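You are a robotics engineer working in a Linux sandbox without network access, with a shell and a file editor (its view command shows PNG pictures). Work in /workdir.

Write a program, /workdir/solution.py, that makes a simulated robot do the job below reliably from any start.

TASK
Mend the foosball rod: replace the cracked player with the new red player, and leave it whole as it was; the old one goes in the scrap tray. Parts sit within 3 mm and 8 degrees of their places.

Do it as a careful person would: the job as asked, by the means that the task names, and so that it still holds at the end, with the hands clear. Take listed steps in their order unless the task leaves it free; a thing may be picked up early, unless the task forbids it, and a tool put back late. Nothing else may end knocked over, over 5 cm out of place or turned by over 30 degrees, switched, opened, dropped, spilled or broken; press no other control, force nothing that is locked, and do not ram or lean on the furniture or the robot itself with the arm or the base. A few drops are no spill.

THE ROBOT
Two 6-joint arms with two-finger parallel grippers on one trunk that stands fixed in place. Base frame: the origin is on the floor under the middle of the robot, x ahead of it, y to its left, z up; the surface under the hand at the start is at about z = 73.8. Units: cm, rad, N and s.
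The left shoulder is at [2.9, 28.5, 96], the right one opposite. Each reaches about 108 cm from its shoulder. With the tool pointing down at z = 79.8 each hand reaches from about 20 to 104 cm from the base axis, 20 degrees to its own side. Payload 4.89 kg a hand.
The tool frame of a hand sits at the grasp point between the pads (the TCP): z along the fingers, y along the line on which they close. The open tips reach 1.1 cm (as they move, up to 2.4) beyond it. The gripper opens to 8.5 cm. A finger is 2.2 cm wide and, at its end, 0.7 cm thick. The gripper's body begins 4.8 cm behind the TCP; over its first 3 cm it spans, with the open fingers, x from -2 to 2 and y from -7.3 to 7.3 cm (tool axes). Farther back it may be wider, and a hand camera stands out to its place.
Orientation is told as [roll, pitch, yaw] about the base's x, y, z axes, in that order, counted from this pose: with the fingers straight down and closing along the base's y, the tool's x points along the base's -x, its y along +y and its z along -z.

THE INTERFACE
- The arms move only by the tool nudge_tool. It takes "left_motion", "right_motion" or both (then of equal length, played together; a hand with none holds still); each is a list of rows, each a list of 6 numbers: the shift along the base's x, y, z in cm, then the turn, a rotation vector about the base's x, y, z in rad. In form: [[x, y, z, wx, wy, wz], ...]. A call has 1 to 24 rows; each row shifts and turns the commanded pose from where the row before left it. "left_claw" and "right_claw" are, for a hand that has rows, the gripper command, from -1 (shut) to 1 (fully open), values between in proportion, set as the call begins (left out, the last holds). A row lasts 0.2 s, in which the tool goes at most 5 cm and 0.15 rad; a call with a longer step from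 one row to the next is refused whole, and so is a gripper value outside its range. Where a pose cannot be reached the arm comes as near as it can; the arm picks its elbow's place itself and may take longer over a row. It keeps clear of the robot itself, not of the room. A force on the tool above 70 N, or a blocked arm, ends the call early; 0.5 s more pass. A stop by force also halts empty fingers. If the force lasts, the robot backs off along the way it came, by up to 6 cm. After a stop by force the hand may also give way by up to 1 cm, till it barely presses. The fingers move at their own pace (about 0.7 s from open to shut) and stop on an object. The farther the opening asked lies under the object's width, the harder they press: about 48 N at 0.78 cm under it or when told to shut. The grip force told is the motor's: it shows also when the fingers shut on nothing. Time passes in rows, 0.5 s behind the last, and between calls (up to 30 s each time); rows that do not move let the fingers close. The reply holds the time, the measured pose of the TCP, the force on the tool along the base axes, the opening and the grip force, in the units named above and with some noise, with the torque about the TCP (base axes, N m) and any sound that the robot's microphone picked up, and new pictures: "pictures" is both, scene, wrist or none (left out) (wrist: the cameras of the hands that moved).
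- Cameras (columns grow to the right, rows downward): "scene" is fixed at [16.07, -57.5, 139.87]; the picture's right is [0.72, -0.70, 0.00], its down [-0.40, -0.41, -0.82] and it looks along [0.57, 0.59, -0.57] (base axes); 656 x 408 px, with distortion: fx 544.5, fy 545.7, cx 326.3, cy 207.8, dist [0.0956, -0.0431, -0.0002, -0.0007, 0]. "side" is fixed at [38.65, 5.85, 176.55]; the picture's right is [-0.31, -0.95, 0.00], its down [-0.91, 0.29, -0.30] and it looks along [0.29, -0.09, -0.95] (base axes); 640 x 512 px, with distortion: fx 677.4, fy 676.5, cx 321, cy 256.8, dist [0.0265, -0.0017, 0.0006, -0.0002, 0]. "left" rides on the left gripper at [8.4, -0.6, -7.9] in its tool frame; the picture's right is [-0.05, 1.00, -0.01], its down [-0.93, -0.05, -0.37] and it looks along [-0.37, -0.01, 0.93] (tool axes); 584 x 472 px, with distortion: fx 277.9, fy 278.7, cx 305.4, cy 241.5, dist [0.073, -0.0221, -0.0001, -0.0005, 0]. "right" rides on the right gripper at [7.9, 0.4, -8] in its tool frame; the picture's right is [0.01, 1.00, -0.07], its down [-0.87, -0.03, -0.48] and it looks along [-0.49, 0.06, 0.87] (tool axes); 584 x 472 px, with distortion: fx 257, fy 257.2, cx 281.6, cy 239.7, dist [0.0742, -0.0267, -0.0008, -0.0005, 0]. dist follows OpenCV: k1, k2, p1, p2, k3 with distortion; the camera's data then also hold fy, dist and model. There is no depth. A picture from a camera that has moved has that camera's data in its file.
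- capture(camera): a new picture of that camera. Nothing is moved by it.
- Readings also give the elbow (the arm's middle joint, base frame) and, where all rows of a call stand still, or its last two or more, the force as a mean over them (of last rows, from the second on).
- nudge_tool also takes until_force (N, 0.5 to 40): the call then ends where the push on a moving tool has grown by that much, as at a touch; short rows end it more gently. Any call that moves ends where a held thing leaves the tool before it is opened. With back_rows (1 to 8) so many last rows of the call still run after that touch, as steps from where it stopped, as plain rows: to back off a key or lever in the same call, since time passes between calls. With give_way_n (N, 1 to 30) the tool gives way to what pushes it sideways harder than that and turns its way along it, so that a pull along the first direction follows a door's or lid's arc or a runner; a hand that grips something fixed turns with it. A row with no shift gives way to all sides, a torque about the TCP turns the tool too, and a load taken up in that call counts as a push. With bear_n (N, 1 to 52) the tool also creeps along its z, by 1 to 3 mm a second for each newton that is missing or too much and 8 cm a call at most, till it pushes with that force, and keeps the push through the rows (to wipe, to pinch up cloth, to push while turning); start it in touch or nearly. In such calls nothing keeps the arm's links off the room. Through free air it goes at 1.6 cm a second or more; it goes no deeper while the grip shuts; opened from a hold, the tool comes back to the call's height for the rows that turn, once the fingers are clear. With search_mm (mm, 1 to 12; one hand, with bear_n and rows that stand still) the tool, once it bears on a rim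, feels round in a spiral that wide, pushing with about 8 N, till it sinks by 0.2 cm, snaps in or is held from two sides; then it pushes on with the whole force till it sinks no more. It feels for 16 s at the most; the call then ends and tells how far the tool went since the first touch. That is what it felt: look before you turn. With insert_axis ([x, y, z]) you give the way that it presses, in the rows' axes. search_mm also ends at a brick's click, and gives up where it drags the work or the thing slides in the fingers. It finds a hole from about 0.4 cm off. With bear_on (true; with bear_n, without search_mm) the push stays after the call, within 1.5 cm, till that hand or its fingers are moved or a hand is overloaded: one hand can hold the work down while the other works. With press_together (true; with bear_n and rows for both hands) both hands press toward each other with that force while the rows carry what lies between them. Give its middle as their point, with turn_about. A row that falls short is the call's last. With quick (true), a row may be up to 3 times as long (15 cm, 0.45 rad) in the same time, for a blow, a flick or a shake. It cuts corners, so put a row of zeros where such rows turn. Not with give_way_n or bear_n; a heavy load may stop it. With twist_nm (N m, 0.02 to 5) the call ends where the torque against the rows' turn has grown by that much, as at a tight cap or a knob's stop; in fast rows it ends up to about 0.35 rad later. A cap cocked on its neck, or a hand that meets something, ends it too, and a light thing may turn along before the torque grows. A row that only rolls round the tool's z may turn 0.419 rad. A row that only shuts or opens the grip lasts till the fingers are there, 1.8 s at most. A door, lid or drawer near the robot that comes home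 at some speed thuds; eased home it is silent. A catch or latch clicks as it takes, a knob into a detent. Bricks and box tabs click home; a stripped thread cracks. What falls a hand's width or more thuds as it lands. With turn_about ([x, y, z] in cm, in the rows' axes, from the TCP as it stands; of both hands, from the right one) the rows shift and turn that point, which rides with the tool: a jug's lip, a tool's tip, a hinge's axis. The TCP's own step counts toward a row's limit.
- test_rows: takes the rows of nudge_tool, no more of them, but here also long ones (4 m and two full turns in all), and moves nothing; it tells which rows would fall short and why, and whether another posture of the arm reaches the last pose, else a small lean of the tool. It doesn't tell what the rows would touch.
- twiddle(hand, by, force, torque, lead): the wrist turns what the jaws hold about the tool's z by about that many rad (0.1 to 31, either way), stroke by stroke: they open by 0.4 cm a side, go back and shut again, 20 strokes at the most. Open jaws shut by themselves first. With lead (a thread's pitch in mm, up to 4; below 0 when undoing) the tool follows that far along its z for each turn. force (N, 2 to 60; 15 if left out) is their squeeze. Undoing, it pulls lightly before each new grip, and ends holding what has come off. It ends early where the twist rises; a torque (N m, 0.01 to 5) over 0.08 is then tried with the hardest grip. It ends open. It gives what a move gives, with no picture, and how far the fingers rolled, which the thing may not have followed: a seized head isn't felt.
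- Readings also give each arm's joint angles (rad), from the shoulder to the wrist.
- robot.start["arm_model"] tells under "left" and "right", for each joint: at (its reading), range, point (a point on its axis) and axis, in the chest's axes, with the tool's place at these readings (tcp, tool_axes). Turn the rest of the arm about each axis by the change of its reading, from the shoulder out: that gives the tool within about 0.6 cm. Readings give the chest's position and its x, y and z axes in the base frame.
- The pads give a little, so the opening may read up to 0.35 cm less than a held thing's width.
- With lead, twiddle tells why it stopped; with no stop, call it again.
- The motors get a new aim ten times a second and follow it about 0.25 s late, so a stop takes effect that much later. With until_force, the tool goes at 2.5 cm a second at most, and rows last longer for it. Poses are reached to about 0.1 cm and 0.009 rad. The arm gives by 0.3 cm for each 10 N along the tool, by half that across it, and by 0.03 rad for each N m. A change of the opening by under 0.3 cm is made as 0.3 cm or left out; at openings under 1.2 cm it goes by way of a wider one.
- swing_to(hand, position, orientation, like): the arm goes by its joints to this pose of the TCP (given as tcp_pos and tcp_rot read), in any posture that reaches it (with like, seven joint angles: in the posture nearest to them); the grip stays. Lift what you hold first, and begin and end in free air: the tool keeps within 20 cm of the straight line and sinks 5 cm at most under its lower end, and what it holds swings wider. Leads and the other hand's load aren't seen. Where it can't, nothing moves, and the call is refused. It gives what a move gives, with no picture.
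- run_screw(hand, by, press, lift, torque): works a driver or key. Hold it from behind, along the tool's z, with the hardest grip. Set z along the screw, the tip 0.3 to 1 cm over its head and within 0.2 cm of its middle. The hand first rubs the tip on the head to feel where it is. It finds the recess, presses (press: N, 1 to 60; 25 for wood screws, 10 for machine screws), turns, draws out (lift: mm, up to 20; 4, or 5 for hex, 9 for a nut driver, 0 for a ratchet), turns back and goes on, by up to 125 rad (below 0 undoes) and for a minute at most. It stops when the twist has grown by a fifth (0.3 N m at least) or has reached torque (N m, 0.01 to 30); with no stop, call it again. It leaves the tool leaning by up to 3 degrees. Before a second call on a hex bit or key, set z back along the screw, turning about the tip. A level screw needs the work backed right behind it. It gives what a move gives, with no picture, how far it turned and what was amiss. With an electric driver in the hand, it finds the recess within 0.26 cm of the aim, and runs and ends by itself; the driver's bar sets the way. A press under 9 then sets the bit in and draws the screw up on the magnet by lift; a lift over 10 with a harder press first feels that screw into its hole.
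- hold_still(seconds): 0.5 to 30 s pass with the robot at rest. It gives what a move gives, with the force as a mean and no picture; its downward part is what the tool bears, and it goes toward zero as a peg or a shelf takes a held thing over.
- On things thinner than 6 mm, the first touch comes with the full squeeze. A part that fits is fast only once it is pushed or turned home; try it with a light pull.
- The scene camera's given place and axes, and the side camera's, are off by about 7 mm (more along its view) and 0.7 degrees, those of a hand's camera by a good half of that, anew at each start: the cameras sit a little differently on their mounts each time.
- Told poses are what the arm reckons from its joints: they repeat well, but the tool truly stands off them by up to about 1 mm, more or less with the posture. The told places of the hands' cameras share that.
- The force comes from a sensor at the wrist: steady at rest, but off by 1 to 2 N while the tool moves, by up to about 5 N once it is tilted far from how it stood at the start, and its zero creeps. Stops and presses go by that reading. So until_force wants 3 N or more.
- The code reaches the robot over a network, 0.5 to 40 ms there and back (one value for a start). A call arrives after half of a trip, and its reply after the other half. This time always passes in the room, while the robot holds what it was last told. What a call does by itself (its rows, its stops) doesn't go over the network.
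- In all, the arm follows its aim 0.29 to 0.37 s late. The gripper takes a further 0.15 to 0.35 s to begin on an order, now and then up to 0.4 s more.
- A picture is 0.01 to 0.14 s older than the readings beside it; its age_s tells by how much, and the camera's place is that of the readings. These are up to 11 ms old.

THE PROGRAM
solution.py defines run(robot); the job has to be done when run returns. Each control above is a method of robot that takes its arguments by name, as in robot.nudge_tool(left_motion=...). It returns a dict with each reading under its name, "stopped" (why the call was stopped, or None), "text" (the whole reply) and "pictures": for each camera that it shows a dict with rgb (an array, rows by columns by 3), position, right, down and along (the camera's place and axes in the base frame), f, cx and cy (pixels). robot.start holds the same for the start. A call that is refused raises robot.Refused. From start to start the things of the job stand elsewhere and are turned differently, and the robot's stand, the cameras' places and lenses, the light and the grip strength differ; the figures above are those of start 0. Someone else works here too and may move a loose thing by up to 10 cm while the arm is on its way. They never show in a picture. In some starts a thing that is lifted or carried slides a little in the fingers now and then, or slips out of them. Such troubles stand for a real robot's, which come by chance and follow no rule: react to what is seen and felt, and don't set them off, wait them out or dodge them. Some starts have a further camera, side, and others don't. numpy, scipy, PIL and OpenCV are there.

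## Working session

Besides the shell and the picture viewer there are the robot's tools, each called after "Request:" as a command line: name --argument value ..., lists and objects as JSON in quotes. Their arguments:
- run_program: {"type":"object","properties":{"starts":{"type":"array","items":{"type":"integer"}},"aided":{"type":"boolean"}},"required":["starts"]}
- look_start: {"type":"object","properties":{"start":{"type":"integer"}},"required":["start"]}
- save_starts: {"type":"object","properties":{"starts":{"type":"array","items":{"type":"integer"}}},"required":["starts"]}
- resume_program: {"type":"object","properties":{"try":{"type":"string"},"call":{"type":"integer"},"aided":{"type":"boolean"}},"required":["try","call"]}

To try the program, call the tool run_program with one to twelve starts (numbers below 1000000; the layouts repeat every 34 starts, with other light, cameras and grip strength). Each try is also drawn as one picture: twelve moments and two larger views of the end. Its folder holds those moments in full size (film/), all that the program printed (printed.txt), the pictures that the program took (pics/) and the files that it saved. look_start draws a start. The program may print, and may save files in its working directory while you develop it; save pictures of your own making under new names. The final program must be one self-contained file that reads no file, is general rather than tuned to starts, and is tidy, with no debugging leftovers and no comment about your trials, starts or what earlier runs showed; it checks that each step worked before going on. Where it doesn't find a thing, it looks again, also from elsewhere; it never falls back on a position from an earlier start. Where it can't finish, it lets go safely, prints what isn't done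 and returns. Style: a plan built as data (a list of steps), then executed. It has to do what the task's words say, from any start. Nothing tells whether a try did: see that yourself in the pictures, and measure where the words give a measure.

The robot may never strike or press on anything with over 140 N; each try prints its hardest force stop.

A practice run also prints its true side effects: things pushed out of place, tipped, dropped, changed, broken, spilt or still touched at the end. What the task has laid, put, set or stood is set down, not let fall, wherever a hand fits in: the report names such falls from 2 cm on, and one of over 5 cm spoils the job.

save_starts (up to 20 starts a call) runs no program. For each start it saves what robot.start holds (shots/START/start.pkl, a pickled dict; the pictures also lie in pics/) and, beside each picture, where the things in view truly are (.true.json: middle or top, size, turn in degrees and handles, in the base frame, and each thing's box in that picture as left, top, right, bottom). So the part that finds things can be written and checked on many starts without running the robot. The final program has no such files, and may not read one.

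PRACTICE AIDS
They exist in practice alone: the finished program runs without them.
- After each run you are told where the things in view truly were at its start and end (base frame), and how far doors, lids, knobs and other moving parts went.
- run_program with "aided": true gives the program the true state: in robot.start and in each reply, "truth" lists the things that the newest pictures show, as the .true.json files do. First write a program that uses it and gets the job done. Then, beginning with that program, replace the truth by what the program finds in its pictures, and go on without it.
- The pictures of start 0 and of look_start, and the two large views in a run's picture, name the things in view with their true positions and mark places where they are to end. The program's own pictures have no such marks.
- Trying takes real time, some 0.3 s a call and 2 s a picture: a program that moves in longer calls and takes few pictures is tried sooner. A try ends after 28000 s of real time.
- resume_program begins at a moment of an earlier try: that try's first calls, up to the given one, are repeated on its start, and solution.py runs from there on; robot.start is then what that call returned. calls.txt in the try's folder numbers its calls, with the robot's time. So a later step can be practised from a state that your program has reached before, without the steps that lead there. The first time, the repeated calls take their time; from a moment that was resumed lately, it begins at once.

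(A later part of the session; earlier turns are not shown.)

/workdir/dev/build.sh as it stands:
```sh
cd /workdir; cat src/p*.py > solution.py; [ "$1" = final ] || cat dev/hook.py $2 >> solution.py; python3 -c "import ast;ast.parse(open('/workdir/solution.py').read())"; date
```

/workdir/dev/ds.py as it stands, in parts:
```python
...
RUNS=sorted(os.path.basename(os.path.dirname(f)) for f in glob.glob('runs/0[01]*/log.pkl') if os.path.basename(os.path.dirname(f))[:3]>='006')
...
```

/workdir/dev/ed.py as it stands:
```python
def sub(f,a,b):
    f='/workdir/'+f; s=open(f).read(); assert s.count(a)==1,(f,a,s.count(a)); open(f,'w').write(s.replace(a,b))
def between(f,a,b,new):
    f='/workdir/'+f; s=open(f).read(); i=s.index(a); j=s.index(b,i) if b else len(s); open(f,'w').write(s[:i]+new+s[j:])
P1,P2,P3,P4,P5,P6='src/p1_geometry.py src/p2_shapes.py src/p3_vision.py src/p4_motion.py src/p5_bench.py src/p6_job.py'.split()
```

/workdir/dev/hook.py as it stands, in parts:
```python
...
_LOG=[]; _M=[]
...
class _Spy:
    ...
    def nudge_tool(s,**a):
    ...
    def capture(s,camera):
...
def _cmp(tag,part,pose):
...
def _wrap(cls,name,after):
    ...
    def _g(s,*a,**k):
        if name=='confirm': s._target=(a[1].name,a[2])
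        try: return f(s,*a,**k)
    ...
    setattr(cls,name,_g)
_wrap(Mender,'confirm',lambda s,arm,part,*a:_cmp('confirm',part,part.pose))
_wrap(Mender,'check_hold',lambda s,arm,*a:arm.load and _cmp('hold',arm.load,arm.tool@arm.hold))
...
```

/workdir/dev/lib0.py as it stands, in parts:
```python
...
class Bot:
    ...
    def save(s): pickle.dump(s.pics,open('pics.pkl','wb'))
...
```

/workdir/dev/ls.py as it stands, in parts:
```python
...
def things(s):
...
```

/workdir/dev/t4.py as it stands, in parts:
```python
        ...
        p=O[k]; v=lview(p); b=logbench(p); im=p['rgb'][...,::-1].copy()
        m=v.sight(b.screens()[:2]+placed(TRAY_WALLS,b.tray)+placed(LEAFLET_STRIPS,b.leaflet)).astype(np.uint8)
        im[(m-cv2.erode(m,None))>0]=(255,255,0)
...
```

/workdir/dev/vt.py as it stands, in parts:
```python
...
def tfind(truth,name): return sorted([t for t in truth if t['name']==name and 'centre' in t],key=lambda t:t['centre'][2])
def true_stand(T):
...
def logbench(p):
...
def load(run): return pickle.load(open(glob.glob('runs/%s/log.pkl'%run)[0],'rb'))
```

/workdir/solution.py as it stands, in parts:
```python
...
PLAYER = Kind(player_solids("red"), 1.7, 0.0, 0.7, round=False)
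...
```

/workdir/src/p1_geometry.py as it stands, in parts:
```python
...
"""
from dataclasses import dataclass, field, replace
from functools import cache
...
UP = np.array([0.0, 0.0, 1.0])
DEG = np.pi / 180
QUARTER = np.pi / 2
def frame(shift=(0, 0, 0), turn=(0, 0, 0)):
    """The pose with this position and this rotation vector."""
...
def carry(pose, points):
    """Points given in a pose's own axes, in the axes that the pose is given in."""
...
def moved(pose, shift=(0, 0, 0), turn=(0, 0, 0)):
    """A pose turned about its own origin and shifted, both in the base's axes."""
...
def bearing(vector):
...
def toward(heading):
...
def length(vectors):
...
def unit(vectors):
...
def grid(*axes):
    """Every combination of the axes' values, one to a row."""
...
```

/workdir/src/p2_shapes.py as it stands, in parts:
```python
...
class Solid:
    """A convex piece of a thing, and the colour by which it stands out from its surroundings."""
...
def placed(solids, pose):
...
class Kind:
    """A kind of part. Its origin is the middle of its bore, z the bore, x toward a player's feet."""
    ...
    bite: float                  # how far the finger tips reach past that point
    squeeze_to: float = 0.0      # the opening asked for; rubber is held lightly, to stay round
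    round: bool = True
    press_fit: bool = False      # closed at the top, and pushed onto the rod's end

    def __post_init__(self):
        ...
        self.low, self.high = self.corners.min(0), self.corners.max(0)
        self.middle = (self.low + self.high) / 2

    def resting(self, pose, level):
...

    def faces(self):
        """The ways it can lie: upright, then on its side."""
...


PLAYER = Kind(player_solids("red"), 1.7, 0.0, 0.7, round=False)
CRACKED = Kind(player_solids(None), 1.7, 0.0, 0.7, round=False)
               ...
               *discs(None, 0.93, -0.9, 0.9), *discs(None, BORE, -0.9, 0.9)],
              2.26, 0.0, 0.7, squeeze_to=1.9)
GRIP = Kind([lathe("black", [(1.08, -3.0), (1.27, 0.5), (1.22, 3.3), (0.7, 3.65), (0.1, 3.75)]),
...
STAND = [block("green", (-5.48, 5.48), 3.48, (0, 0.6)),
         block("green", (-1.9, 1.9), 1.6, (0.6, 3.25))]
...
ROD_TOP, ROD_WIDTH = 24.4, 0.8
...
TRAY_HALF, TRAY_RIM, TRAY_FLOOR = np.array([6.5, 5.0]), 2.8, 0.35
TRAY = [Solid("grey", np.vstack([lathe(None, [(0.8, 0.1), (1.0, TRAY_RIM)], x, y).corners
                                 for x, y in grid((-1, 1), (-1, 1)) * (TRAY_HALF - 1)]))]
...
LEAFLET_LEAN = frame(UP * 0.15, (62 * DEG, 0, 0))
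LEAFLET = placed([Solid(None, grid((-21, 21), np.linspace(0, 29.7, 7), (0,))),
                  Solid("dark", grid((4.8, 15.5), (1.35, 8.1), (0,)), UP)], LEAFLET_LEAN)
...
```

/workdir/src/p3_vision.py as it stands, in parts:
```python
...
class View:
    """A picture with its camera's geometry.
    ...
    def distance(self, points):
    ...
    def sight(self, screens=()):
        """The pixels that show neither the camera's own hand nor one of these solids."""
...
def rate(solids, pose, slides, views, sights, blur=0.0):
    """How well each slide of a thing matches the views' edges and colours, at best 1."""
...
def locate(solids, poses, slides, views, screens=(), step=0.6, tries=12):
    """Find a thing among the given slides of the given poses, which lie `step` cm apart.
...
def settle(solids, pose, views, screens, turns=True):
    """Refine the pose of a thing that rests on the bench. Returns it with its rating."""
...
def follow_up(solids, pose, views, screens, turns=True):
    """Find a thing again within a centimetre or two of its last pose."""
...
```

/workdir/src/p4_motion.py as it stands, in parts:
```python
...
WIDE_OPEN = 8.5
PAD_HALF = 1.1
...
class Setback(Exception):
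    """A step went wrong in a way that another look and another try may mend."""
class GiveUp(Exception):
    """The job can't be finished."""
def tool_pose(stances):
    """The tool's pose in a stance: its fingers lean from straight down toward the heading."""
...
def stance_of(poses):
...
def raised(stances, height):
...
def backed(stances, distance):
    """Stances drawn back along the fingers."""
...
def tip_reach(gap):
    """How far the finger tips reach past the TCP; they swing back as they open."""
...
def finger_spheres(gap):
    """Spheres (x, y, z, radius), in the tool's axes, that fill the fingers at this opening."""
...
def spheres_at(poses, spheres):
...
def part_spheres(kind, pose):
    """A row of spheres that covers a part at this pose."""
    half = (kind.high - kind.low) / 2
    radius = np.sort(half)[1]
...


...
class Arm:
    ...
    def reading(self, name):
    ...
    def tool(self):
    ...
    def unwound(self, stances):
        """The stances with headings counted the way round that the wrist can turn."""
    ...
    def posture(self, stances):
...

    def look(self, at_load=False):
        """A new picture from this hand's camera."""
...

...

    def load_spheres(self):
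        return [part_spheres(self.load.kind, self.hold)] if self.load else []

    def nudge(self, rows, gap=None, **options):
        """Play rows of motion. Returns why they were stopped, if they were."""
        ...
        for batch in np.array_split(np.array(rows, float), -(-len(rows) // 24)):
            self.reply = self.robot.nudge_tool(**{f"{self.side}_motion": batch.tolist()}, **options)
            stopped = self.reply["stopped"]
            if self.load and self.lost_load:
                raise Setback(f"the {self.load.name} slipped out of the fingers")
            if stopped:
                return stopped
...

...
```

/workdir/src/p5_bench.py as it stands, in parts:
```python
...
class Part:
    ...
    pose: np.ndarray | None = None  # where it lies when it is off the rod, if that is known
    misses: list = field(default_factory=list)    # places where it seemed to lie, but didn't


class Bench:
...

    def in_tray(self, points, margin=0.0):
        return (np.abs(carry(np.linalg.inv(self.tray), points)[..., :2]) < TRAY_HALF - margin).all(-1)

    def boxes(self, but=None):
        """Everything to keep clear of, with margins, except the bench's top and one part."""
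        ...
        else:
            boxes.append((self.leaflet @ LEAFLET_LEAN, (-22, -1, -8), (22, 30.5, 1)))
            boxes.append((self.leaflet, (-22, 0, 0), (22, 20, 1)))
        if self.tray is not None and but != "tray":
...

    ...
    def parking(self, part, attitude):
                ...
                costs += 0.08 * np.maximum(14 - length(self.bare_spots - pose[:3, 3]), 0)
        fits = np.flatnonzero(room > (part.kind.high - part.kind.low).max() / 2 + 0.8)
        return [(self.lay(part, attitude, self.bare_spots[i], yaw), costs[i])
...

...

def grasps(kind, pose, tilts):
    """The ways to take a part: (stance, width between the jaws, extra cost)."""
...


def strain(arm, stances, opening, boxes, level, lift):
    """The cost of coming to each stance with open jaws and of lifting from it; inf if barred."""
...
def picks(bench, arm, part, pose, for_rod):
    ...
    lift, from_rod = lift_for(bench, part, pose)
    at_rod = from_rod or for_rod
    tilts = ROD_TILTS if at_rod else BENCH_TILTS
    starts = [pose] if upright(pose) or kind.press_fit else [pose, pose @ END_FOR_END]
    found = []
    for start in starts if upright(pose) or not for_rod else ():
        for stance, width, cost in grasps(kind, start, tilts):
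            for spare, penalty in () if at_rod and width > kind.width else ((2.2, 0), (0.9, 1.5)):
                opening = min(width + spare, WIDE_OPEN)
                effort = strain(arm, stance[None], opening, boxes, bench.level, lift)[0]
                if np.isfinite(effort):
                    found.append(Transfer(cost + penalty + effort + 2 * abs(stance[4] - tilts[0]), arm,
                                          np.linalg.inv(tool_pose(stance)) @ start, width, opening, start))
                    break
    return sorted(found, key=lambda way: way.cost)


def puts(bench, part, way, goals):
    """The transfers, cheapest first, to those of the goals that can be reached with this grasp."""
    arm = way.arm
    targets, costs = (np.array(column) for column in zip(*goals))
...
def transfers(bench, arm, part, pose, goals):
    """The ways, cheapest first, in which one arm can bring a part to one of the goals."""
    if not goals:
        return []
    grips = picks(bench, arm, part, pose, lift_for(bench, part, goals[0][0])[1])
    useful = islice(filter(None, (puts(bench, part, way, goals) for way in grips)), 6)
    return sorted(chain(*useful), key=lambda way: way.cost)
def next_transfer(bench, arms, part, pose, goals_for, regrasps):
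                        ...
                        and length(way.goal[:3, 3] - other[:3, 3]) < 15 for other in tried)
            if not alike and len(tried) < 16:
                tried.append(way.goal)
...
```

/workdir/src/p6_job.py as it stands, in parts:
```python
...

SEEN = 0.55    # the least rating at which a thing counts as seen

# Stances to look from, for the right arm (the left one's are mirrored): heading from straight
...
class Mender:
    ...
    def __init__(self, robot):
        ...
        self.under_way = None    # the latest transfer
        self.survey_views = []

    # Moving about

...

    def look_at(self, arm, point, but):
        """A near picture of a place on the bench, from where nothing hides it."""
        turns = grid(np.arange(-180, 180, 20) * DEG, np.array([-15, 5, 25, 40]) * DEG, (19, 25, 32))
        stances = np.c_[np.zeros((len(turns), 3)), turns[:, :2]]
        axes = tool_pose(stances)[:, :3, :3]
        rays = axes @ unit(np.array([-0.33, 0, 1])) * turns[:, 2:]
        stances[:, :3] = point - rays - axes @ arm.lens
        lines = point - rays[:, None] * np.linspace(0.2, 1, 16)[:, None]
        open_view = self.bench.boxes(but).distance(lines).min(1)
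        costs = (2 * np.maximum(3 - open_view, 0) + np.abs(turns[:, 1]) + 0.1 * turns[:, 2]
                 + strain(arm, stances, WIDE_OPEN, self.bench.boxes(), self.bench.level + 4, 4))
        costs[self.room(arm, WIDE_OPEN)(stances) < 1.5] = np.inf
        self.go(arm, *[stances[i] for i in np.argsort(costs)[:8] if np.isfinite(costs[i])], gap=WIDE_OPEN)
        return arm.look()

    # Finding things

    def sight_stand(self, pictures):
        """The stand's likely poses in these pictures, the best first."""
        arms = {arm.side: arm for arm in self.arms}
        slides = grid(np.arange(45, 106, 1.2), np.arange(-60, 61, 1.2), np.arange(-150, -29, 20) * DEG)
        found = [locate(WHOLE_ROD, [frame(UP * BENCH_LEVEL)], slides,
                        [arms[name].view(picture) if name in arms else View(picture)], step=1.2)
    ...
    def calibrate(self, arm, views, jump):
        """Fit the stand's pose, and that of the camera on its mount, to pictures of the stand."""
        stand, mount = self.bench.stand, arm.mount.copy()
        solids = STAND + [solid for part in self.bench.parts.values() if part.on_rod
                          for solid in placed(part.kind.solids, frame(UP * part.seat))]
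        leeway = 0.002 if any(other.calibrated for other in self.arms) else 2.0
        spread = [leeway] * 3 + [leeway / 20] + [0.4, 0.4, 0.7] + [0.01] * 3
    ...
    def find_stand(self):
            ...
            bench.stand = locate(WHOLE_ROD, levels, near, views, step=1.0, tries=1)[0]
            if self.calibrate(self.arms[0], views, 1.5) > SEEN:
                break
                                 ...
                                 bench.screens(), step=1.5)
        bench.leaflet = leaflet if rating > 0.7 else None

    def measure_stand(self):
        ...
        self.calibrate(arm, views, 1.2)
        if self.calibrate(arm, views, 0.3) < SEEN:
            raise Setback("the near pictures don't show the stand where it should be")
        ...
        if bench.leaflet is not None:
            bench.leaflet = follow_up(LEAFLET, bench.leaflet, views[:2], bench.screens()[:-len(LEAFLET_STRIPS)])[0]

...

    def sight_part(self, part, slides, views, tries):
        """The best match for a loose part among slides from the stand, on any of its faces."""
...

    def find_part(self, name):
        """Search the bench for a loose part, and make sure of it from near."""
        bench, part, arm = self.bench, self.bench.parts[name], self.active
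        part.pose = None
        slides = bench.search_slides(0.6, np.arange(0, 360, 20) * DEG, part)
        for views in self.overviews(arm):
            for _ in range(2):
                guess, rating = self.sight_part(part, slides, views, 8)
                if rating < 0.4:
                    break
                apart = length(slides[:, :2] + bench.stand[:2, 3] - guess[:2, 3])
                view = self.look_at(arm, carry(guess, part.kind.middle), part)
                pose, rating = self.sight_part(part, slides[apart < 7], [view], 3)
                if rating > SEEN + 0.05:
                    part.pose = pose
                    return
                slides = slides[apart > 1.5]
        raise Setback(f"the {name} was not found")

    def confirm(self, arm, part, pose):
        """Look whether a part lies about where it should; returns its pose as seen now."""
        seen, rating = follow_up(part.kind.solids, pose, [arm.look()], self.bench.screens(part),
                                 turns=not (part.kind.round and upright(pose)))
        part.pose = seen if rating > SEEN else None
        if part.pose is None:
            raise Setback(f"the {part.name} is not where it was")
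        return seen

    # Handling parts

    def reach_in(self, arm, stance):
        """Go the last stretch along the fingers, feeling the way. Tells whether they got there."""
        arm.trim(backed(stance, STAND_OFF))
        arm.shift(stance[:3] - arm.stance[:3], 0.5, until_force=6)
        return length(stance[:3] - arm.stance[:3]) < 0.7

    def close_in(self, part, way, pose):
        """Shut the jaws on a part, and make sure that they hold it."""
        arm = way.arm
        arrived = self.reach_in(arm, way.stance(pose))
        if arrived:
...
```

View /workdir/v/a.png

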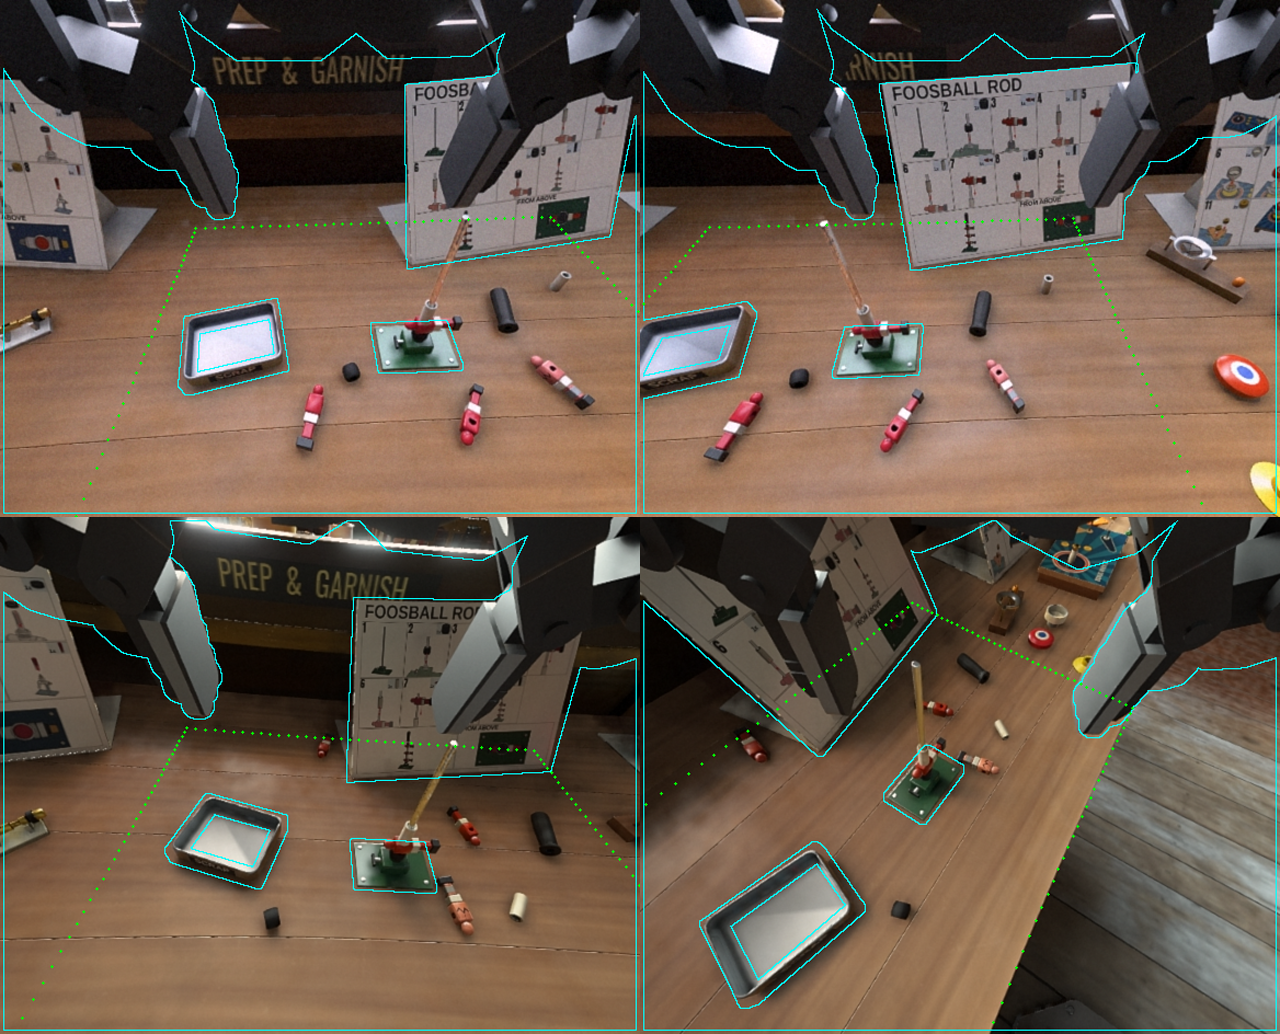

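```bash
cd /workdir && cat > /tmp/e.py <<'E'
exec(open('dev/ed.py').read())
# shapes
sub(P2,"    squeeze_to: float = 0.0      # the opening asked for; rubber is held lightly, to stay round\n","    squeeze: float = np.inf      # the jaws are asked to close so much farther; rubber takes little\n")
sub(P2,"squeeze_to=1.9","squeeze=0.36")
between(P2,'LEAFLET_STRIPS',None,'''LEAFLET_PRINT = placed([Solid(None, grid((x, x + 10.5), (y, y + 9), (0,)))
                        for x, y in grid(np.arange(-21, 21, 10.5), (2.7, 11.7, 20.7))], LEAFLET_LEAN)


''')
sub(P2,"PLAYER = Kind(","FOOT, FOOT_WIDTH = np.array([4.5, 0, 0]), 1.16\nPLAYER = Kind(")
# motion
between(P4,'    def look(self','    def load_spheres','''    def look(self):
        """A new picture from this hand's camera."""
        return self.view(self.robot.capture(camera=self.side)["pictures"][self.side])

    def view(self, picture):
        hand = np.vstack([finger_spheres(self.gap), *self.load_spheres()])
        return View(picture, self.mount, spheres_at(self.tool, hand))

''')
sub(P4,'''            self.reply = self.robot.nudge_tool(**{f"{self.side}_motion": batch.tolist()}, **options)
''','''            try:
                self.reply = self.robot.nudge_tool(**{f"{self.side}_motion": batch.tolist()}, **options)
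            except self.robot.Refused as refusal:
                raise Setback(f"a move was refused: {refusal}") from refusal
''')
# bench
sub(P5,"    misses: list = field(default_factory=list)    # places where it seemed to lie, but didn't\n","")
sub(P1,"dataclass, field, replace","dataclass, replace")
sub(P1,"from dataclasses","from contextlib import suppress\nfrom dataclasses")
sub(P5,"LEAFLET_STRIPS","LEAFLET_PRINT")
sub(P5,"(-22, -1, -8), (22, 30.5, 1)))\n","(-22, 4, -8), (22, 30.5, 1)))\n            boxes.append((self.leaflet @ LEAFLET_LEAN, (-22, 0, -8), (22, 4, 0.3)))\n")
sub(P5,'''    def boxes(self''','''    def is_aside(self, part):
        return not part.on_rod and upright(part.pose)

    def is_scrapped(self, part):
        return not part.on_rod and self.in_tray(carry(part.pose, part.kind.corners)).all()

    def rod(self, twisted=None, twist=0.0):
        """The solids of the stand and what is on its rod, in the stand's axes."""
        return STAND + [solid for part in self.parts.values() if part.on_rod for solid in
                        placed(part.kind.solids, frame(UP * part.seat, UP * twist * (part is twisted)))]

    def boxes(self''')
sub(P5,"def in_tray(self, points, margin=0.0)","def in_tray(self, points)"); sub(P5,"< TRAY_HALF - margin)","< TRAY_HALF)")
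between(P5,'def grasps(','def strain','''def pinching(point, heading, tilt, width, bite, floor):
    """The stance whose finger tips, shut on this width, reach `bite` past a point."""
    tip = backed(np.r_[point, heading, tilt], -bite)
    tip[2] = max(tip[2], floor + 0.2 + PAD_HALF * abs(np.sin(tilt)))
    return backed(tip, tip_reach(width))


def grasps(kind, pose, at_rod, offsets):
    """The ways to take a part: (stance, width between the jaws, extra cost).

    Away from the rod it may also be taken by its ends, and off the pads' middle by these offsets.
    """
    axis = 2 if kind.round and not upright(pose) else 0
    across = kind.width if kind.round or upright(pose) else kind.size[2]
    turns = range(0, 360, 30) if kind.round and upright(pose) else (0, 180)
    ways = [(turn, UP * kind.hold_at, across, 0) for turn in turns]
    if len(turns) == 2 and not at_rod:
        ways += [(turn, kind.middle, kind.size[axis], 4) for turn in (-90, 90)]
    floor = carry(pose, kind.corners)[:, 2].min()
    tilts = ROD_TILTS if at_rod else BENCH_TILTS
    for (turn, point, width, cost), tilt, offset in product(ways, tilts, offsets):
        heading = bearing(pose[:3, axis]) + turn * DEG
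        point = carry(pose, point) + offset * toward(heading)
        yield (pinching(point, heading, tilt, width, kind.bite, floor), width,
               cost + 2 * abs(tilt - tilts[0]) + 5 * abs(offset))


''')
sub(P2,"        self.middle = (self.low + self.high) / 2\n","        self.middle, self.size = (self.low + self.high) / 2, self.high - self.low\n")
sub(P4,"half = (kind.high - kind.low) / 2","half = kind.size / 2"); sub(P5,"(part.kind.high - part.kind.low).max()","part.kind.size.max()")
between(P5,'    at_rod = from_rod or for_rod','def puts','''    at_rod = from_rod or for_rod
    starts = [pose] if upright(pose) or kind.press_fit else [pose, pose @ END_FOR_END]
    found = []
    for offsets in [[0]] if at_rod else [[0], [-1.0, -0.5, 0.5, 1.0]]:
        for start in starts:
            for stance, width, cost in grasps(kind, start, at_rod, offsets):
                for spare, penalty in ((2.2, 0), (0.9, 1.5)):
                    opening = min(width + spare, WIDE_OPEN)
                    effort = strain(arm, stance[None], opening, boxes, bench.level, lift)[0]
                    if np.isfinite(effort):
                        hold = np.linalg.inv(tool_pose(stance)) @ start
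                        found.append(Transfer(cost + penalty + effort, arm, hold, width, opening, start))
                        break
        if found:
            break
    return sorted(found, key=lambda way: way.cost)


''')
between(P5,'    if not goals:\n','    useful =','''    for_rod = bool(goals) and lift_for(bench, part, goals[0][0])[1]
    if not goals or (for_rod and not upright(pose)):
        return []
    grips = picks(bench, arm, part, pose, for_rod)
''')
# job
sub(P6,"SEEN = 0.55    # the least rating at which a thing counts as seen\n",'''GLIMPSED, LIKELY, CERTAIN = 0.25, 0.37, 0.55    # ratings of a match
ATTEMPTS = 8                                    # at one step of the plan
DOWN = [0, 0, -1]
''')
sub(P6,"        self.survey_views = []\n\n    # Moving","        self.survey_views = []   # pictures of the whole bench as it is now\n\n    # Moving")
between(P6,'    def look_at(','    # Finding things','''    def look_at(self, arm, point, but):
        """Up to two near pictures of a place, from where little is in front of it or behind it."""
        turns = grid(np.arange(-180, 180, 20) * DEG, np.array([-15, 5, 20, 35]) * DEG, (19, 25, 32))
        stances = np.c_[np.zeros((len(turns), 3)), turns[:, :2]]
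        axes = tool_pose(stances)[:, :3, :3]
        rays = axes @ unit(np.array([-0.33, 0, 1])) * turns[:, 2:]
        stances[:, :3] = point - rays - axes @ arm.lens
        lines = -unit(rays)[:, None] * np.arange(3, 25, 1.5)[:, None]
        lines = point + np.concatenate([lines, lines[:, :1] * (-0.6, -0.6, 0)], 1)
        open_view = self.bench.boxes(but).distance(lines).min(1)
        costs = (2 * np.maximum(3 - open_view, 0) + np.abs(turns[:, 1]) + 0.1 * turns[:, 2]
                 + strain(arm, stances, WIDE_OPEN, self.bench.boxes(), self.bench.level + 6, 4))
        costs[self.room(arm, WIDE_OPEN)(stances) < 1.5] = np.inf
        views = []
        while len(views) < 2 and np.isfinite(costs).any():
            best = [stances[i] for i in np.argsort(costs)[:8] if np.isfinite(costs[i])]
            self.go(arm, *best, gap=WIDE_OPEN)
            views.append(arm.look())
            costs[unit(rays) @ unit(point - views[-1].pose[:3, 3]) > np.cos(33 * DEG)] = np.inf
        return views

''')
between(P6,'        stand, mount = self.bench.stand, arm.mount.copy()','        leeway =','        stand, mount, solids = self.bench.stand, arm.mount.copy(), self.bench.rod()\n')
sub(P6,"views, 1.5) > SEEN","views, 1.5) > LIKELY"); sub(P6,"views, 0.3) < SEEN","views, 0.3) < LIKELY"); sub(P6,"rating > 0.7 else","rating > CERTAIN else")
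between(P6,'            bench.leaflet = follow_up','    def sight_part','''            leaflet, bench.leaflet = bench.leaflet, None
            bench.leaflet = follow_up(LEAFLET, leaflet, views[:2], bench.screens())[0]
        bench.note_bare_spots(views[:3])

    def overviews(self):
        """Sets of pictures of the whole bench: those at hand, then new ones, then more."""
        if self.survey_views:
            yield self.survey_views
        self.survey_views = self.look_from(self.active, OVERVIEWS)
        yield self.survey_views
        self.survey_views = self.survey_views + self.look_from(self.active, FURTHER_VIEWS)
        yield self.survey_views

    def find_tray(self):
        bench, screens = self.bench, self.bench.screens("tray")
        slides = bench.search_slides(1.2, np.arange(0, 180, 30) * DEG, "tray")
        for views in self.overviews():
            tray = locate(TRAY, [bench.stand], slides, views[:4], screens, step=1.2)[0]
            tray, rating = settle(TRAY, tray, views[:4], screens)
            if rating > CERTAIN:
                bench.tray = tray
                return
        raise Setback("the scrap tray was not found")

''')
between(P6,'    def find_part(',None,'''    def find_part(self, name):
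        """Search the bench for a loose part, and make sure of it from near."""
        bench, part = self.bench, self.bench.parts[name]
        slides = bench.search_slides(0.6, np.arange(0, 360, 20) * DEG, part)
        unchecked, doubtful = np.ones(len(slides), bool), [(None, LIKELY)]
        for views in self.overviews():
            for _ in range(2):
                pose, rating = self.sight_part(part, slides[unchecked], views, 8)
                if rating < GLIMPSED:
                    break
                apart = length(slides[:, :2] + bench.stand[:2, 3] - pose[:2, 3])
                near_views = self.look_at(self.active, carry(pose, part.kind.middle), part)
                pose, rating = self.sight_part(part, slides[apart < 7], near_views or views, 3)
                if rating > CERTAIN:
                    part.pose = pose
                    return
                doubtful.append((pose, rating))
                unchecked &= apart > 3
        part.pose = max(doubtful, key=lambda match: match[1])[0]
        if part.pose is None:
            self.survey_views = []
            raise Setback(f"the {name} was not found")

    def confirm(self, part, pose, views):
        """Make sure that a loose part lies in this pose, which is put right if it is a little off."""
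        seen, rating = follow_up(part.kind.solids, pose, views, (),
                                 turns=not (part.kind.round and upright(pose)))
        shift = length(carry(seen, part.kind.corners) - carry(pose, part.kind.corners)).mean()
        if rating < LIKELY or shift > 0.8:
            part.pose, self.survey_views = None, []
            raise Setback(f"the {part.name} is not where it was")
        part.pose = seen if shift > 0.3 else pose

    # Handling parts

    def reach_in(self, arm, stance):
        """Go the last stretch along the fingers, feeling the way. Tells whether they got there."""
        arm.trim(backed(stance, STAND_OFF))
        arm.shift(stance[:3] - arm.stance[:3], 0.5, until_force=6)
        return length(stance[:3] - arm.stance[:3]) < 0.7

    def let_go(self, arm, opening):
        arm.load, self.survey_views = None, []
        arm.stay(2, gap=opening)
        arm.shift(-STAND_OFF * arm.tool[:3, 2], 1.3)

    def grasp(self, part, way):
        """Take hold of a part, on the rod or on the bench, and make sure that the jaws have it."""
        arm = way.arm
        self.engage(arm)
        self.go(arm, backed(way.stance(way.start), STAND_OFF), gap=way.opening)
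        if not part.on_rod:
            self.confirm(part, way.start, [arm.look()])
        pose, part.pose, self.survey_views = self.bench.pose(part), None, []
        if self.reach_in(arm, way.stance(pose)):
            arm.stay(3, gap=max(way.width - part.kind.squeeze, 0))
        excess = arm.gap - way.width
        if abs(excess) > 0.25 or arm.reading("finger_force") < 3:
            part.on_rod = part.on_rod and excess > -0.25
            self.let_go(arm, way.opening)
            raise Setback(f"the jaws did not close on the {part.name}")
        part.on_rod = False
        self.under_way, arm.load, arm.hold = way, part, way.hold.copy()
        arm.hold[[0, 2], 3] = (np.linalg.inv(arm.tool) @ pose)[[0, 2], 3]

    def foot_height(self, arm):
        """How high the lowest point of the held part is over the bench."""
        return carry(arm.tool @ arm.hold, arm.load.kind.corners)[:, 2].min() - self.bench.level

    def from_rod(self, arm):
        """How far the held part is from the rod's axis."""
        return length((arm.tool @ arm.hold - self.bench.stand)[:2, 3])

    def lift(self, arm):
        """Raise the held part off the rod or the bench."""
        part, at_rod = arm.load, self.from_rod(arm) < 1.5
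        if at_rod and part.kind.press_fit:
            arm.shift(UP * 2, 0.3)
        rise = (ROD_TOP + OVER_ROD if at_rod else OVER_BENCH) - self.foot_height(arm)
        if rise > 0 and arm.shift(UP * rise, 1.0):
            raise Setback(f"the {part.name} does not come free")

    def convey(self, arm, stance):
        """Carry a part low over the bench, rising or sinking plumb and as near the rod as may be."""
        start, end = arm.stance, arm.unwound(stance)
        low, high = sorted((start, end), key=lambda stop: stop[2])
        room = self.room(arm, arm.gap)
        for top in np.linspace(high, raised(low, high[2] - low[2]), 12) if high[2] > low[2] + 8 else ():
            foot = raised(top, low[2] - high[2])
            way = np.vstack([np.linspace(top, foot, 12), np.linspace(foot, low, 8)])
            if room(way).min() > min(2.3, 0.9 * room(low[None])[0]):
                for corner in (top, foot) if start is high else (foot, top):
                    if not np.allclose(corner, low):
                        self.go(arm, corner, end)
                break
        self.go(arm, end)

    def lower(self, arm, height, force):
        """Lower the held part until it rests, which it should with its foot at this height.

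        Returns how far over that height the foot has stopped.
        """
        brisk = max(self.foot_height(arm) - height - 0.5, 0)
        stops = np.r_[np.linspace(0, brisk, int(brisk / 0.5) + 2), brisk + np.arange(1, 9) * 0.15]
        arm.nudge(np.outer(np.diff(stops), (*DOWN, 0, 0, 0)), until_force=force)
        return self.foot_height(arm) - height

    def set_down(self, part, way):
        """Lower the held part until it rests, let go, and look that it stays."""
        arm, bench = way.arm, self.bench
        self.convey(arm, raised(stance_of(way.goal @ np.linalg.inv(arm.hold)), OVER_BENCH))
        if self.lower(arm, carry(way.goal, part.kind.corners)[:, 2].min() - bench.level, 4) > 1.2:
            raise Setback(f"something lies under the {part.name}")
        part.pose = moved(way.goal, ((arm.tool @ arm.hold)[:3, 3] - way.goal[:3, 3]) * (1, 1, 0))
        self.let_go(arm, way.opening)
        if bench.in_tray(part.pose[:3, 3]):
            self.find_tray()
        self.confirm(part, part.pose, self.survey_views or [arm.look()])

    def thread(self, part, way):
        """Bring the held part over the rod's end and down to its seat."""
        arm = way.arm
        hover = raised(stance_of(way.goal @ np.linalg.inv(arm.hold)),
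                       lift_for(self.bench, part, way.goal)[0])
        self.convey(arm, hover)
        arm.trim(raised(hover, 0.7 - OVER_ROD))
        arm.shift(UP * (ROD_TOP - 1.0 - self.foot_height(arm)), 0.2, until_force=4)
        for reach in (4, 7):
            if self.foot_height(arm) > ROD_TOP - 0.8:
                arm.stay(bear_n=8, search_mm=reach, insert_axis=DOWN)
        if self.foot_height(arm) > ROD_TOP - 0.8:
            raise Setback(f"the {part.name} did not go onto the rod")
        self.send_home(part, way)

    def send_home(self, part, way):
        """Slide the held part down the rod to its seat, press it home if it snaps on, and let go."""
        arm, seat = way.arm, part.seat + part.kind.low[2]
        if all(self.lower(arm, seat, force) > 0.6 for force in (8, 15)):
            raise Setback(f"the {part.name} sticks short of its seat")
        for force in (26, 38, 52) if part.kind.press_fit else ():
            if "snap" not in arm.reply["text"]:
                arm.stay(5, bear_n=force, insert_axis=DOWN)
        snapped = "snap" in arm.reply["text"]
        if not part.kind.press_fit:
            arm.shift(UP * 0.1, 0.1)
        part.on_rod = True
        self.let_go(arm, way.opening)
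        if part.kind.press_fit and not snapped:
            raise Setback(f"the {part.name} did not snap on")

    def plan_transfer(self, part, goals_for):
        """The next transfer toward the goals, and whether it is the last."""
        pose = self.bench.pose(part)
        for hands, regrasps in ((1, 0), (1, 1), (2, 0), (2, 1), (2, 2)):
            way = next_transfer(self.bench, self.arms[:hands], part, pose, goals_for, regrasps)
            if way:
                return way, not regrasps
        part.pose, self.survey_views = None, []
        raise Setback(f"no hand can move the {part.name} from where it is")

    def bring(self, part, goals_for, put, arrived):
        """Bring a part to one of its goals, by way of the bench where it needs another grasp."""
        for _ in range(5):
            if self.bench.pose(part) is None:
                self.find_tray()
                self.find_part(part.name)
            if arrived(part):
                return
            way, last = self.plan_transfer(part, goals_for)
            self.grasp(part, way)
            self.lift(way.arm)
            (put if last else self.set_down)(part, way)
        raise Setback(f"no good grasp was found for the {part.name}")

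    def take_off(self, name):
        bench = self.bench
        self.bring(bench.parts[name], bench.standing_aside, self.set_down, bench.is_aside)

    def scrap(self, name):
        bench = self.bench
        self.bring(bench.parts[name], bench.scrapping, self.set_down, bench.is_scrapped)

    def put_on(self, name):
        part = self.bench.parts[name]
        if part.on_rod:      # it may have slipped down the rod, which the jaws will feel
            way = self.plan_transfer(part, self.bench.seating)[0]
            self.grasp(part, way)
            way.arm.shift(UP * 1.5, 0.3)
            self.send_home(part, way)
        else:
            self.bring(part, self.bench.seating, self.thread, lambda part: part.on_rod)

    def twist(self, part, views):
        """How far a player is turned on the rod."""
        twists = np.arange(-27, 28, 1.5) * DEG
        sights = [view.sight() for view in views]
        return max(twists, key=lambda twist: rate(self.bench.rod(part, twist), self.bench.stand,
                                                  np.zeros((1, 3)), views, sights)[0])

    def square(self, part, twist):
        """Turn a player on the rod to where it belongs, by closing the jaws loosely round its foot."""
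        bench, boxes = self.bench, self.bench.boxes(part)
        loose, opening = FOOT_WIDTH + 0.1, min(4 + 2 * FOOT[0] * abs(twist), WIDE_OPEN)
        stances = np.array([pinching(carry(bench.seat(part), FOOT), bearing(-bench.stand[:3, 0]), tilt,
                                     loose, 0.5, bench.level) for tilt in np.arange(35, 66, 10) * DEG])
        for arm in self.arms:
            costs = strain(arm, stances, opening, boxes, bench.level, 0)
            costs[arm.room(stances, loose, boxes, bench.level) < 0.2] = np.inf
            if np.isfinite(costs).any():
                self.engage(arm)
                self.go(arm, backed(stances[costs.argmin()], STAND_OFF), gap=opening)
                if self.reach_in(arm, stances[costs.argmin()]):
                    arm.stay(3, gap=loose)
                self.let_go(arm, opening)
                return

    def square_players(self):
        """Look the finished rod over. The players have play on it: set right any that are turned."""
        players = [part for part in self.bench.parts.values() if part.on_rod and not part.kind.round]
        views = self.look_from(self.active, CLOSE_VIEWS)
        twists = {part: self.twist(part, views) for part in players}
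        askew = [part for part in players if abs(twists[part]) > 3.5 * DEG]
        for part in askew:
            self.square(part, twists[part])
        if askew:
            raise Setback("a player stood askew")

    def clear_hands(self):
        if self.active:
            self.withdraw(self.active)

    # Recovering

    def free_hand(self):
        """Empty the working hand after a setback, without letting anything fall."""
        arm, bench = self.active, self.bench
        part = arm and arm.load
        if part and arm.lost_load:
            part.on_rod = self.from_rod(arm) < 4
            self.let_go(arm, 4.5)
            self.robot.hold_still(seconds=3)
        elif part:
            self.lift(arm)
            self.find_tray()
            held = replace(self.under_way, hold=arm.hold)
            ways = puts(bench, part, held, bench.standing_aside(part, None) + bench.parking(part, held.start))
            if not ways:
                raise GiveUp(f"there is no free place for the {part.name}")
            self.set_down(part, ways[0])

    def carry_out(self, action, *arguments):
        """Do one step of the plan, trying again after each setback."""
        for _ in range(ATTEMPTS):
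            try:
                self.free_hand()
                action(self, *arguments)
                return
            except Setback as setback:
                print("setback:", setback)
        raise GiveUp("it went wrong too often")

    def break_off(self):
        """Let go safely and take the hands away."""
        arm = self.active
        with suppress(Setback, GiveUp):
            self.free_hand()
        with suppress(Setback):
            if arm and arm.load:
                self.lower(arm, 0.0, 4)
        with suppress(Setback):
            if arm and arm.load:
                self.let_go(arm, self.under_way.opening)
            self.clear_hands()


PLAN = [
    ("find the stand", Mender.find_stand),
    ("measure the stand", Mender.measure_stand),
    ("find the scrap tray", Mender.find_tray),
    ("find the new player", Mender.find_part, "new player"),
    ("take off the grip", Mender.take_off, "grip"),
    ("take off the bumper", Mender.take_off, "bumper"),
    ("take off the top player", Mender.take_off, "top player"),
    ("take off the spacer", Mender.take_off, "spacer"),
    ("scrap the cracked player", Mender.scrap, "cracked player"),
    ("put on the new player", Mender.put_on, "new player"),
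    ("put back the spacer", Mender.put_on, "spacer"),
    ("put back the top player", Mender.put_on, "top player"),
    ("put back the bumper", Mender.put_on, "bumper"),
    ("put back the grip", Mender.put_on, "grip"),
    ("see that the players stand square", Mender.square_players),
    ("take the hands away", Mender.clear_hands),
]


def run(robot):
    mender = Mender(robot)
    for number, (label, *step) in enumerate(PLAN):
        try:
            mender.carry_out(*step)
        except GiveUp as reason:
            mender.break_off()
            print(f"could not {label}: {reason}")
            print("not done:", "; ".join(left[0] for left in PLAN[number:]))
            return
        print("done:", label)
''')
H='dev/hook.py'
sub(H,"s._target=(a[1].name,a[2])","s._target=(a[0].name,a[1])")
sub(H,"lambda s,arm,part,*a:_cmp('confirm',part,part.pose))","lambda s,part,*a:_cmp('confirm',part,part.pose))\n_wrap(Mender,'sight_part',lambda *a:0)")
between(H,"_wrap(Mender,'sight_part'","_ra=","""_tw=Mender.twist
def _twist(s,part,v):
    r=_tw(s,part,v); T=[t for t in (_LOG[-1]['truth'] or []) if t['name']=='red player' and abs(t['centre'][2]-s.bench.level-part.seat)<1]
    print('TWIST',part.name[:3],'%.1f'%(r/DEG),*['/%.0f'%(t['yaw']-bearing(s.bench.stand[:3,0])/DEG) for t in T]); return r
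Mender.twist=_twist
_lo=Mender.lower
def _lower(s,*a):
    r=_lo(s,*a); print('  stop at %.2f'%r); return r
Mender.lower=_lower
""")
E
python3 /tmp/e.py; bash dev/build.sh; cat > dev/sm.sh <<'E'
for d in "$@"; do echo -n "== ${d#runs/}: "; grep -E "^setback|SETBACK|CRASH|Error|could not|TWIST|FINAL|SCATTER|LOST|FAULT|search_mm|^cpu" $d/printed.txt | sed -e 's/.*search_mm.*/search/; s/setback: the/!/; s/setback:/!/; s/ player//; s/  */ /g; s/ out of the fingers//; s/is not where it was/gone/; s/TWIST //' | uniq -c | sed 's/^ *1 //; s/^ *//' | tr '\n' ';' | cut -c1-900; echo; done
E
cat dev/t3.py | head -50
```

```text
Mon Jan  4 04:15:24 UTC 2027
exec(open('dev/vt.py').read())
from ls import things
import json
class Fake:
    def __init__(s,d): s.start=d
for s in range(int(sys.argv[1]),34,2):
    d=pickle.load(open(f'shots/{s}/start.pkl','rb')); th=things(s); m=Mender(Fake(d)); b=m.bench; b.stand=T=true_stand(th); t0=time.time()
    t=[t for f in glob.glob(f'shots/{s}/pics/*.true.json') for t in json.load(open(f))['things'] if 'top' in t][0]
    b.tray=frame([*t['top'][:2],b.level],UP*t['yaw']*DEG)
    b.leaflet,sc=max([locate(LEAFLET,[T@frame((14,16,0))],grid(*[np.arange(-22,22.1,1.5)]*2,np.arange(-30,31,10)*DEG),[View(d['pictures'][c])],step=1.5) for c in('scene','side')],key=lambda x:x[1])
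    n=tfind(th,'red player')[0]; b.parts['new player'].pose=frame(n['centre'],UP*n['yaw']*DEG)@frame(-PLAYER.middle)
    b.bare_spots=carry(T,grid(np.arange(-27,28,3),np.arange(-15,10,3),[0]))
    top=np.array([np.r_[carry(T,UP*30),bearing(T[:3,0])+k,ROD_TILTS[0]] for k in(0,np.pi)]); m.arms.sort(key=lambda a:a.posture(top)[0].min())
    o=[]
    def setst(a,st,gap):
        P=tool_pose(st); a.reply={a.side+'_tcp_pos':P[:3,3],a.side+'_tcp_rot':Rotation.from_matrix(P[:3,:3]@np.diag([-1,1,-1])).as_euler('xyz'),a.side+'_finger_gap':gap}
    rows=0
    for name,g in [(n,b.standing_aside) for n in('grip','bumper','top player','spacer')]+[('cracked player',b.scrapping)]+[(n,b.seating) for n in('new player','spacer','top player','bumper','grip')]:
        p=b.parts[name]; last=False
        while not last:
            w,last=m.plan_transfer(p,g); a=w.arm; off=ROD_TOP+1.5-p.seat-p.kind.low[2]; tr=last and g==b.seating
            r1=route(a,backed(w.stance(w.start),5),m.room(a,w.opening)); setst(a,raised(w.stance(w.start),off if p.on_rod else 4),w.width)
            a.load,a.hold=p,w.hold; p.on_rod=False;p.pose=None
            r2=route(a,raised(w.stance(w.goal),off if tr else 4),m.room(a,w.width)); setst(a,backed(w.stance(w.goal),5),w.opening); a.load=None
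            p.on_rod=tr; p.pose=None if tr else w.goal; rows+=sum(len(r) for r in(r1,r2) if r is not None)
            o.append('%s%s%s:%.1f%s'%(name[:2],'' if last else '*','' if a is m.arms[0] else '(OTHER)',w.cost,'!'*(r1 is None)+'?'*(r2 is None)))
    print(s,m.arms[0].side[0],'%.2f'%sc,*o,rows,round(time.time()-t0))
```

```bash
cd /workdir && cat > dev/t4.py <<'E'
from ds import *
t0=time.time()
for r in [r for r in RUNS if r[:3]=='008']:
    L=load(r); p=next(p for p in L if p['tray'] is not None); m=Mender.__new__(Mender); b=m.bench=logbench(p); b.parts=Bench().parts
    vs=[View(q,p['mount'],spheres_at(q['tool'],finger_spheres(q['gap']))) for q in L[2:6] if q['who'].startswith('look_from')]
    print(r[9:],len(vs),np.array([m.twist(b.parts[n],vs)/DEG for n in('bottom player','cracked player','top player')]),end='; ')
print(time.time()-t0)
E
cat > dev/t6.py <<'E'
# plannability of dropped parts, and of squaring
exec(open('dev/vt.py').read())
from ls import things
import json
from multiprocessing import Pool
class Fake:
    def __init__(s,d): s.start=d
def setup(s):
    d=pickle.load(open(f'shots/{s}/start.pkl','rb')); th=things(s); m=Mender(Fake(d)); b=m.bench; b.stand=T=true_stand(th)
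    t=[t for f in glob.glob(f'shots/{s}/pics/*.true.json') for t in json.load(open(f))['things'] if 'top' in t][0]
    b.tray=frame([*t['top'][:2],b.level],UP*t['yaw']*DEG); f='v/leaf%d.npy'%s
    if not os.path.exists(f): np.save(f,max([locate(LEAFLET,[T@frame((14,16,0))],grid(*[np.arange(-22,22.1,1.5)]*2,np.arange(-30,31,10)*DEG),[View(d['pictures'][c])],step=1.5) for c in('scene','side')],key=lambda x:x[1])[0])
    b.leaflet=np.load(f)
    n=tfind(th,'red player')[0]; b.parts['new player'].pose=frame(n['centre'],UP*n['yaw']*DEG)@frame(-PLAYER.middle)
    b.bare_spots=carry(T,grid(np.arange(-27,28,3),np.arange(-15,10,3),[0]))
    top=np.array([np.r_[carry(T,UP*30),bearing(T[:3,0])+k,ROD_TILTS[0]] for k in(0,np.pi)]); m.arms.sort(key=lambda a:a.posture(top)[0].min())
    return m
def case(s):
    m=setup(s); b=m.bench; rng=np.random.default_rng(s); out=[]
    class Got(Exception): pass
    def eng(a): raise Got(a)
    m.engage=eng; sq=''
    for n in('bottom player','cracked player','top player'):
        try: m.square(b.parts[n],.15); sq+='X'
        except Got as g: sq+='.' if g.args[0] is m.arms[0] else 'o'
    for where in('free','tray','stand','leaflet','in'):
        n=rng.choice(['grip','bumper','spacer','top player']); p=b.parts[n]; k=p.kind; p.on_rod=False
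        base,half={'free':(b.stand,None),'tray':(b.tray,TRAY_HALF-.1),'in':(b.tray,TRAY_HALF-.5),'stand':(b.stand,np.array([5.5,3.5])),'leaflet':(b.leaflet@frame((0,10,0)),np.array([21,9.7]))}[where]
        ax=2 if k.round else 0; r=k.size[1]/2 if k.round else 1.0
        if half is None:
            while True:
                pose=b.lay(p,k.faces()[1],carry(base,(rng.uniform(-35,33),rng.uniform(-22,22),0)),rng.uniform(0,7))
                if b.boxes(p).distance(carry(pose,k.corners)).min()>0 and not b.in_tray(pose[:3,3]): break
        else:
            side=3 if where=='leaflet' else rng.integers(4); nrm=toward(side*QUARTER); tan=toward((side+1)*QUARTER); sg=-1 if where=='in' else 1
            spot=carry(base,nrm*(half[side%2]+sg*(r+.05))+tan*rng.uniform(-1,1)*max(half[1-side%2]-4*(where=='in'),0))
            pose=b.lay(p,k.faces()[1],spot,bearing(base[:3,:3]@tan))
        p.pose=pose; t=time.time()
        try: w,l=m.plan_transfer(p,b.seating); res='ok'
        except Setback: res='FAIL'
        out.append((where,n,res,time.time()-t,carry(np.linalg.inv(b.stand),pose[:3,3])[:2].round())); p.on_rod=True
    return s,sq,out
if __name__=='__main__':
    with Pool(2) as P: R=P.map(case,range(34),1)
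    print([(s,q) for s,q,_ in R if q!='...'])
    for w in('free','tray','stand','leaflet','in'):
        X=[(s,*o) for s,_,O in R for o in O if o[0]==w]
        print(w,'max t %.0f'%max(x[4] for x in X),' '.join('%d:%s%s'%(x[0],x[2][:3],x[5].astype(int)) for x in X if x[3]!='ok'))
E
export OMP_NUM_THREADS=1 OPENBLAS_NUM_THREADS=1; python3 dev/t4.py; time python3 dev/t6.py
```

```text
0 4 [-1.5  0.   0. ]; 12 4 [ 0.  -1.5  0. ]; 13 4 [-1.5  0.   0. ]; 17 4 [0. 0. 0.]; 22 4 [-1.5  0.   0. ]; 26 4 [-1.5  0.   0. ]; 29 4 [-1.5  0.   0. ]; 3 4 [-1.5  0.  -1.5]; 31 4 [0. 0. 0.]; 7 4 [0. 0. 0.]; 50.87187695503235
Still running in the background as job /tmp/bash_jobs.1000/97d6ec81b0d9 (pid 4086).
```

```bash
cd /workdir && cat > /tmp/e.py <<'E'
exec(open('dev/ed.py').read())
sub('dev/t6.py',"    for where in('free'","    for n in('grip','bumper','spacer','top player'): b.parts[n].on_rod=False\n    for where in('free'")
sub('dev/t6.py',"; p.on_rod=True","; p.pose=None")
sub(P5,"len(tried) < 16:","len(tried) < 16 // regrasps ** 2:")
E
python3 /tmp/e.py; export OMP_NUM_THREADS=1 OPENBLAS_NUM_THREADS=1; time timeout 560 python3 dev/t6.py
```

```text
[(4, 'o..'), (18, 'XXX')]
free max t 4 9:bum[-15   5]
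tray max t 6 12:bum[-36   4] 16:spa[-16   2] 22:bum[-20   8]
stand max t 4 1:bum[1 5] 10:spa[-4  4] 12:bum[-4 -5] 16:spa[-4  4] 22:bum[-4  5]
leaflet max t 4 4:top[39 21] 5:bum[ 0 20] 6:gri[36 19] 9:top[-7 11] 11:spa[ 6 12] 12:spa[37 21] 14:top[ 6 20] 16:top[ 4 18] 18:spa[15 16] 22:top[ 4 16] 31:bum[32 17] 33:spa[ 3 17]
in max t 4 4:gri[-30   2] 12:bum[-29  -1] 16:gri[-24   0] 17:gri[-18   3] 26:gri[ 1 -9] 32:gri[-31   3]
real	2m0.375s
user	3m51.534s
sys	0m2.614s
```

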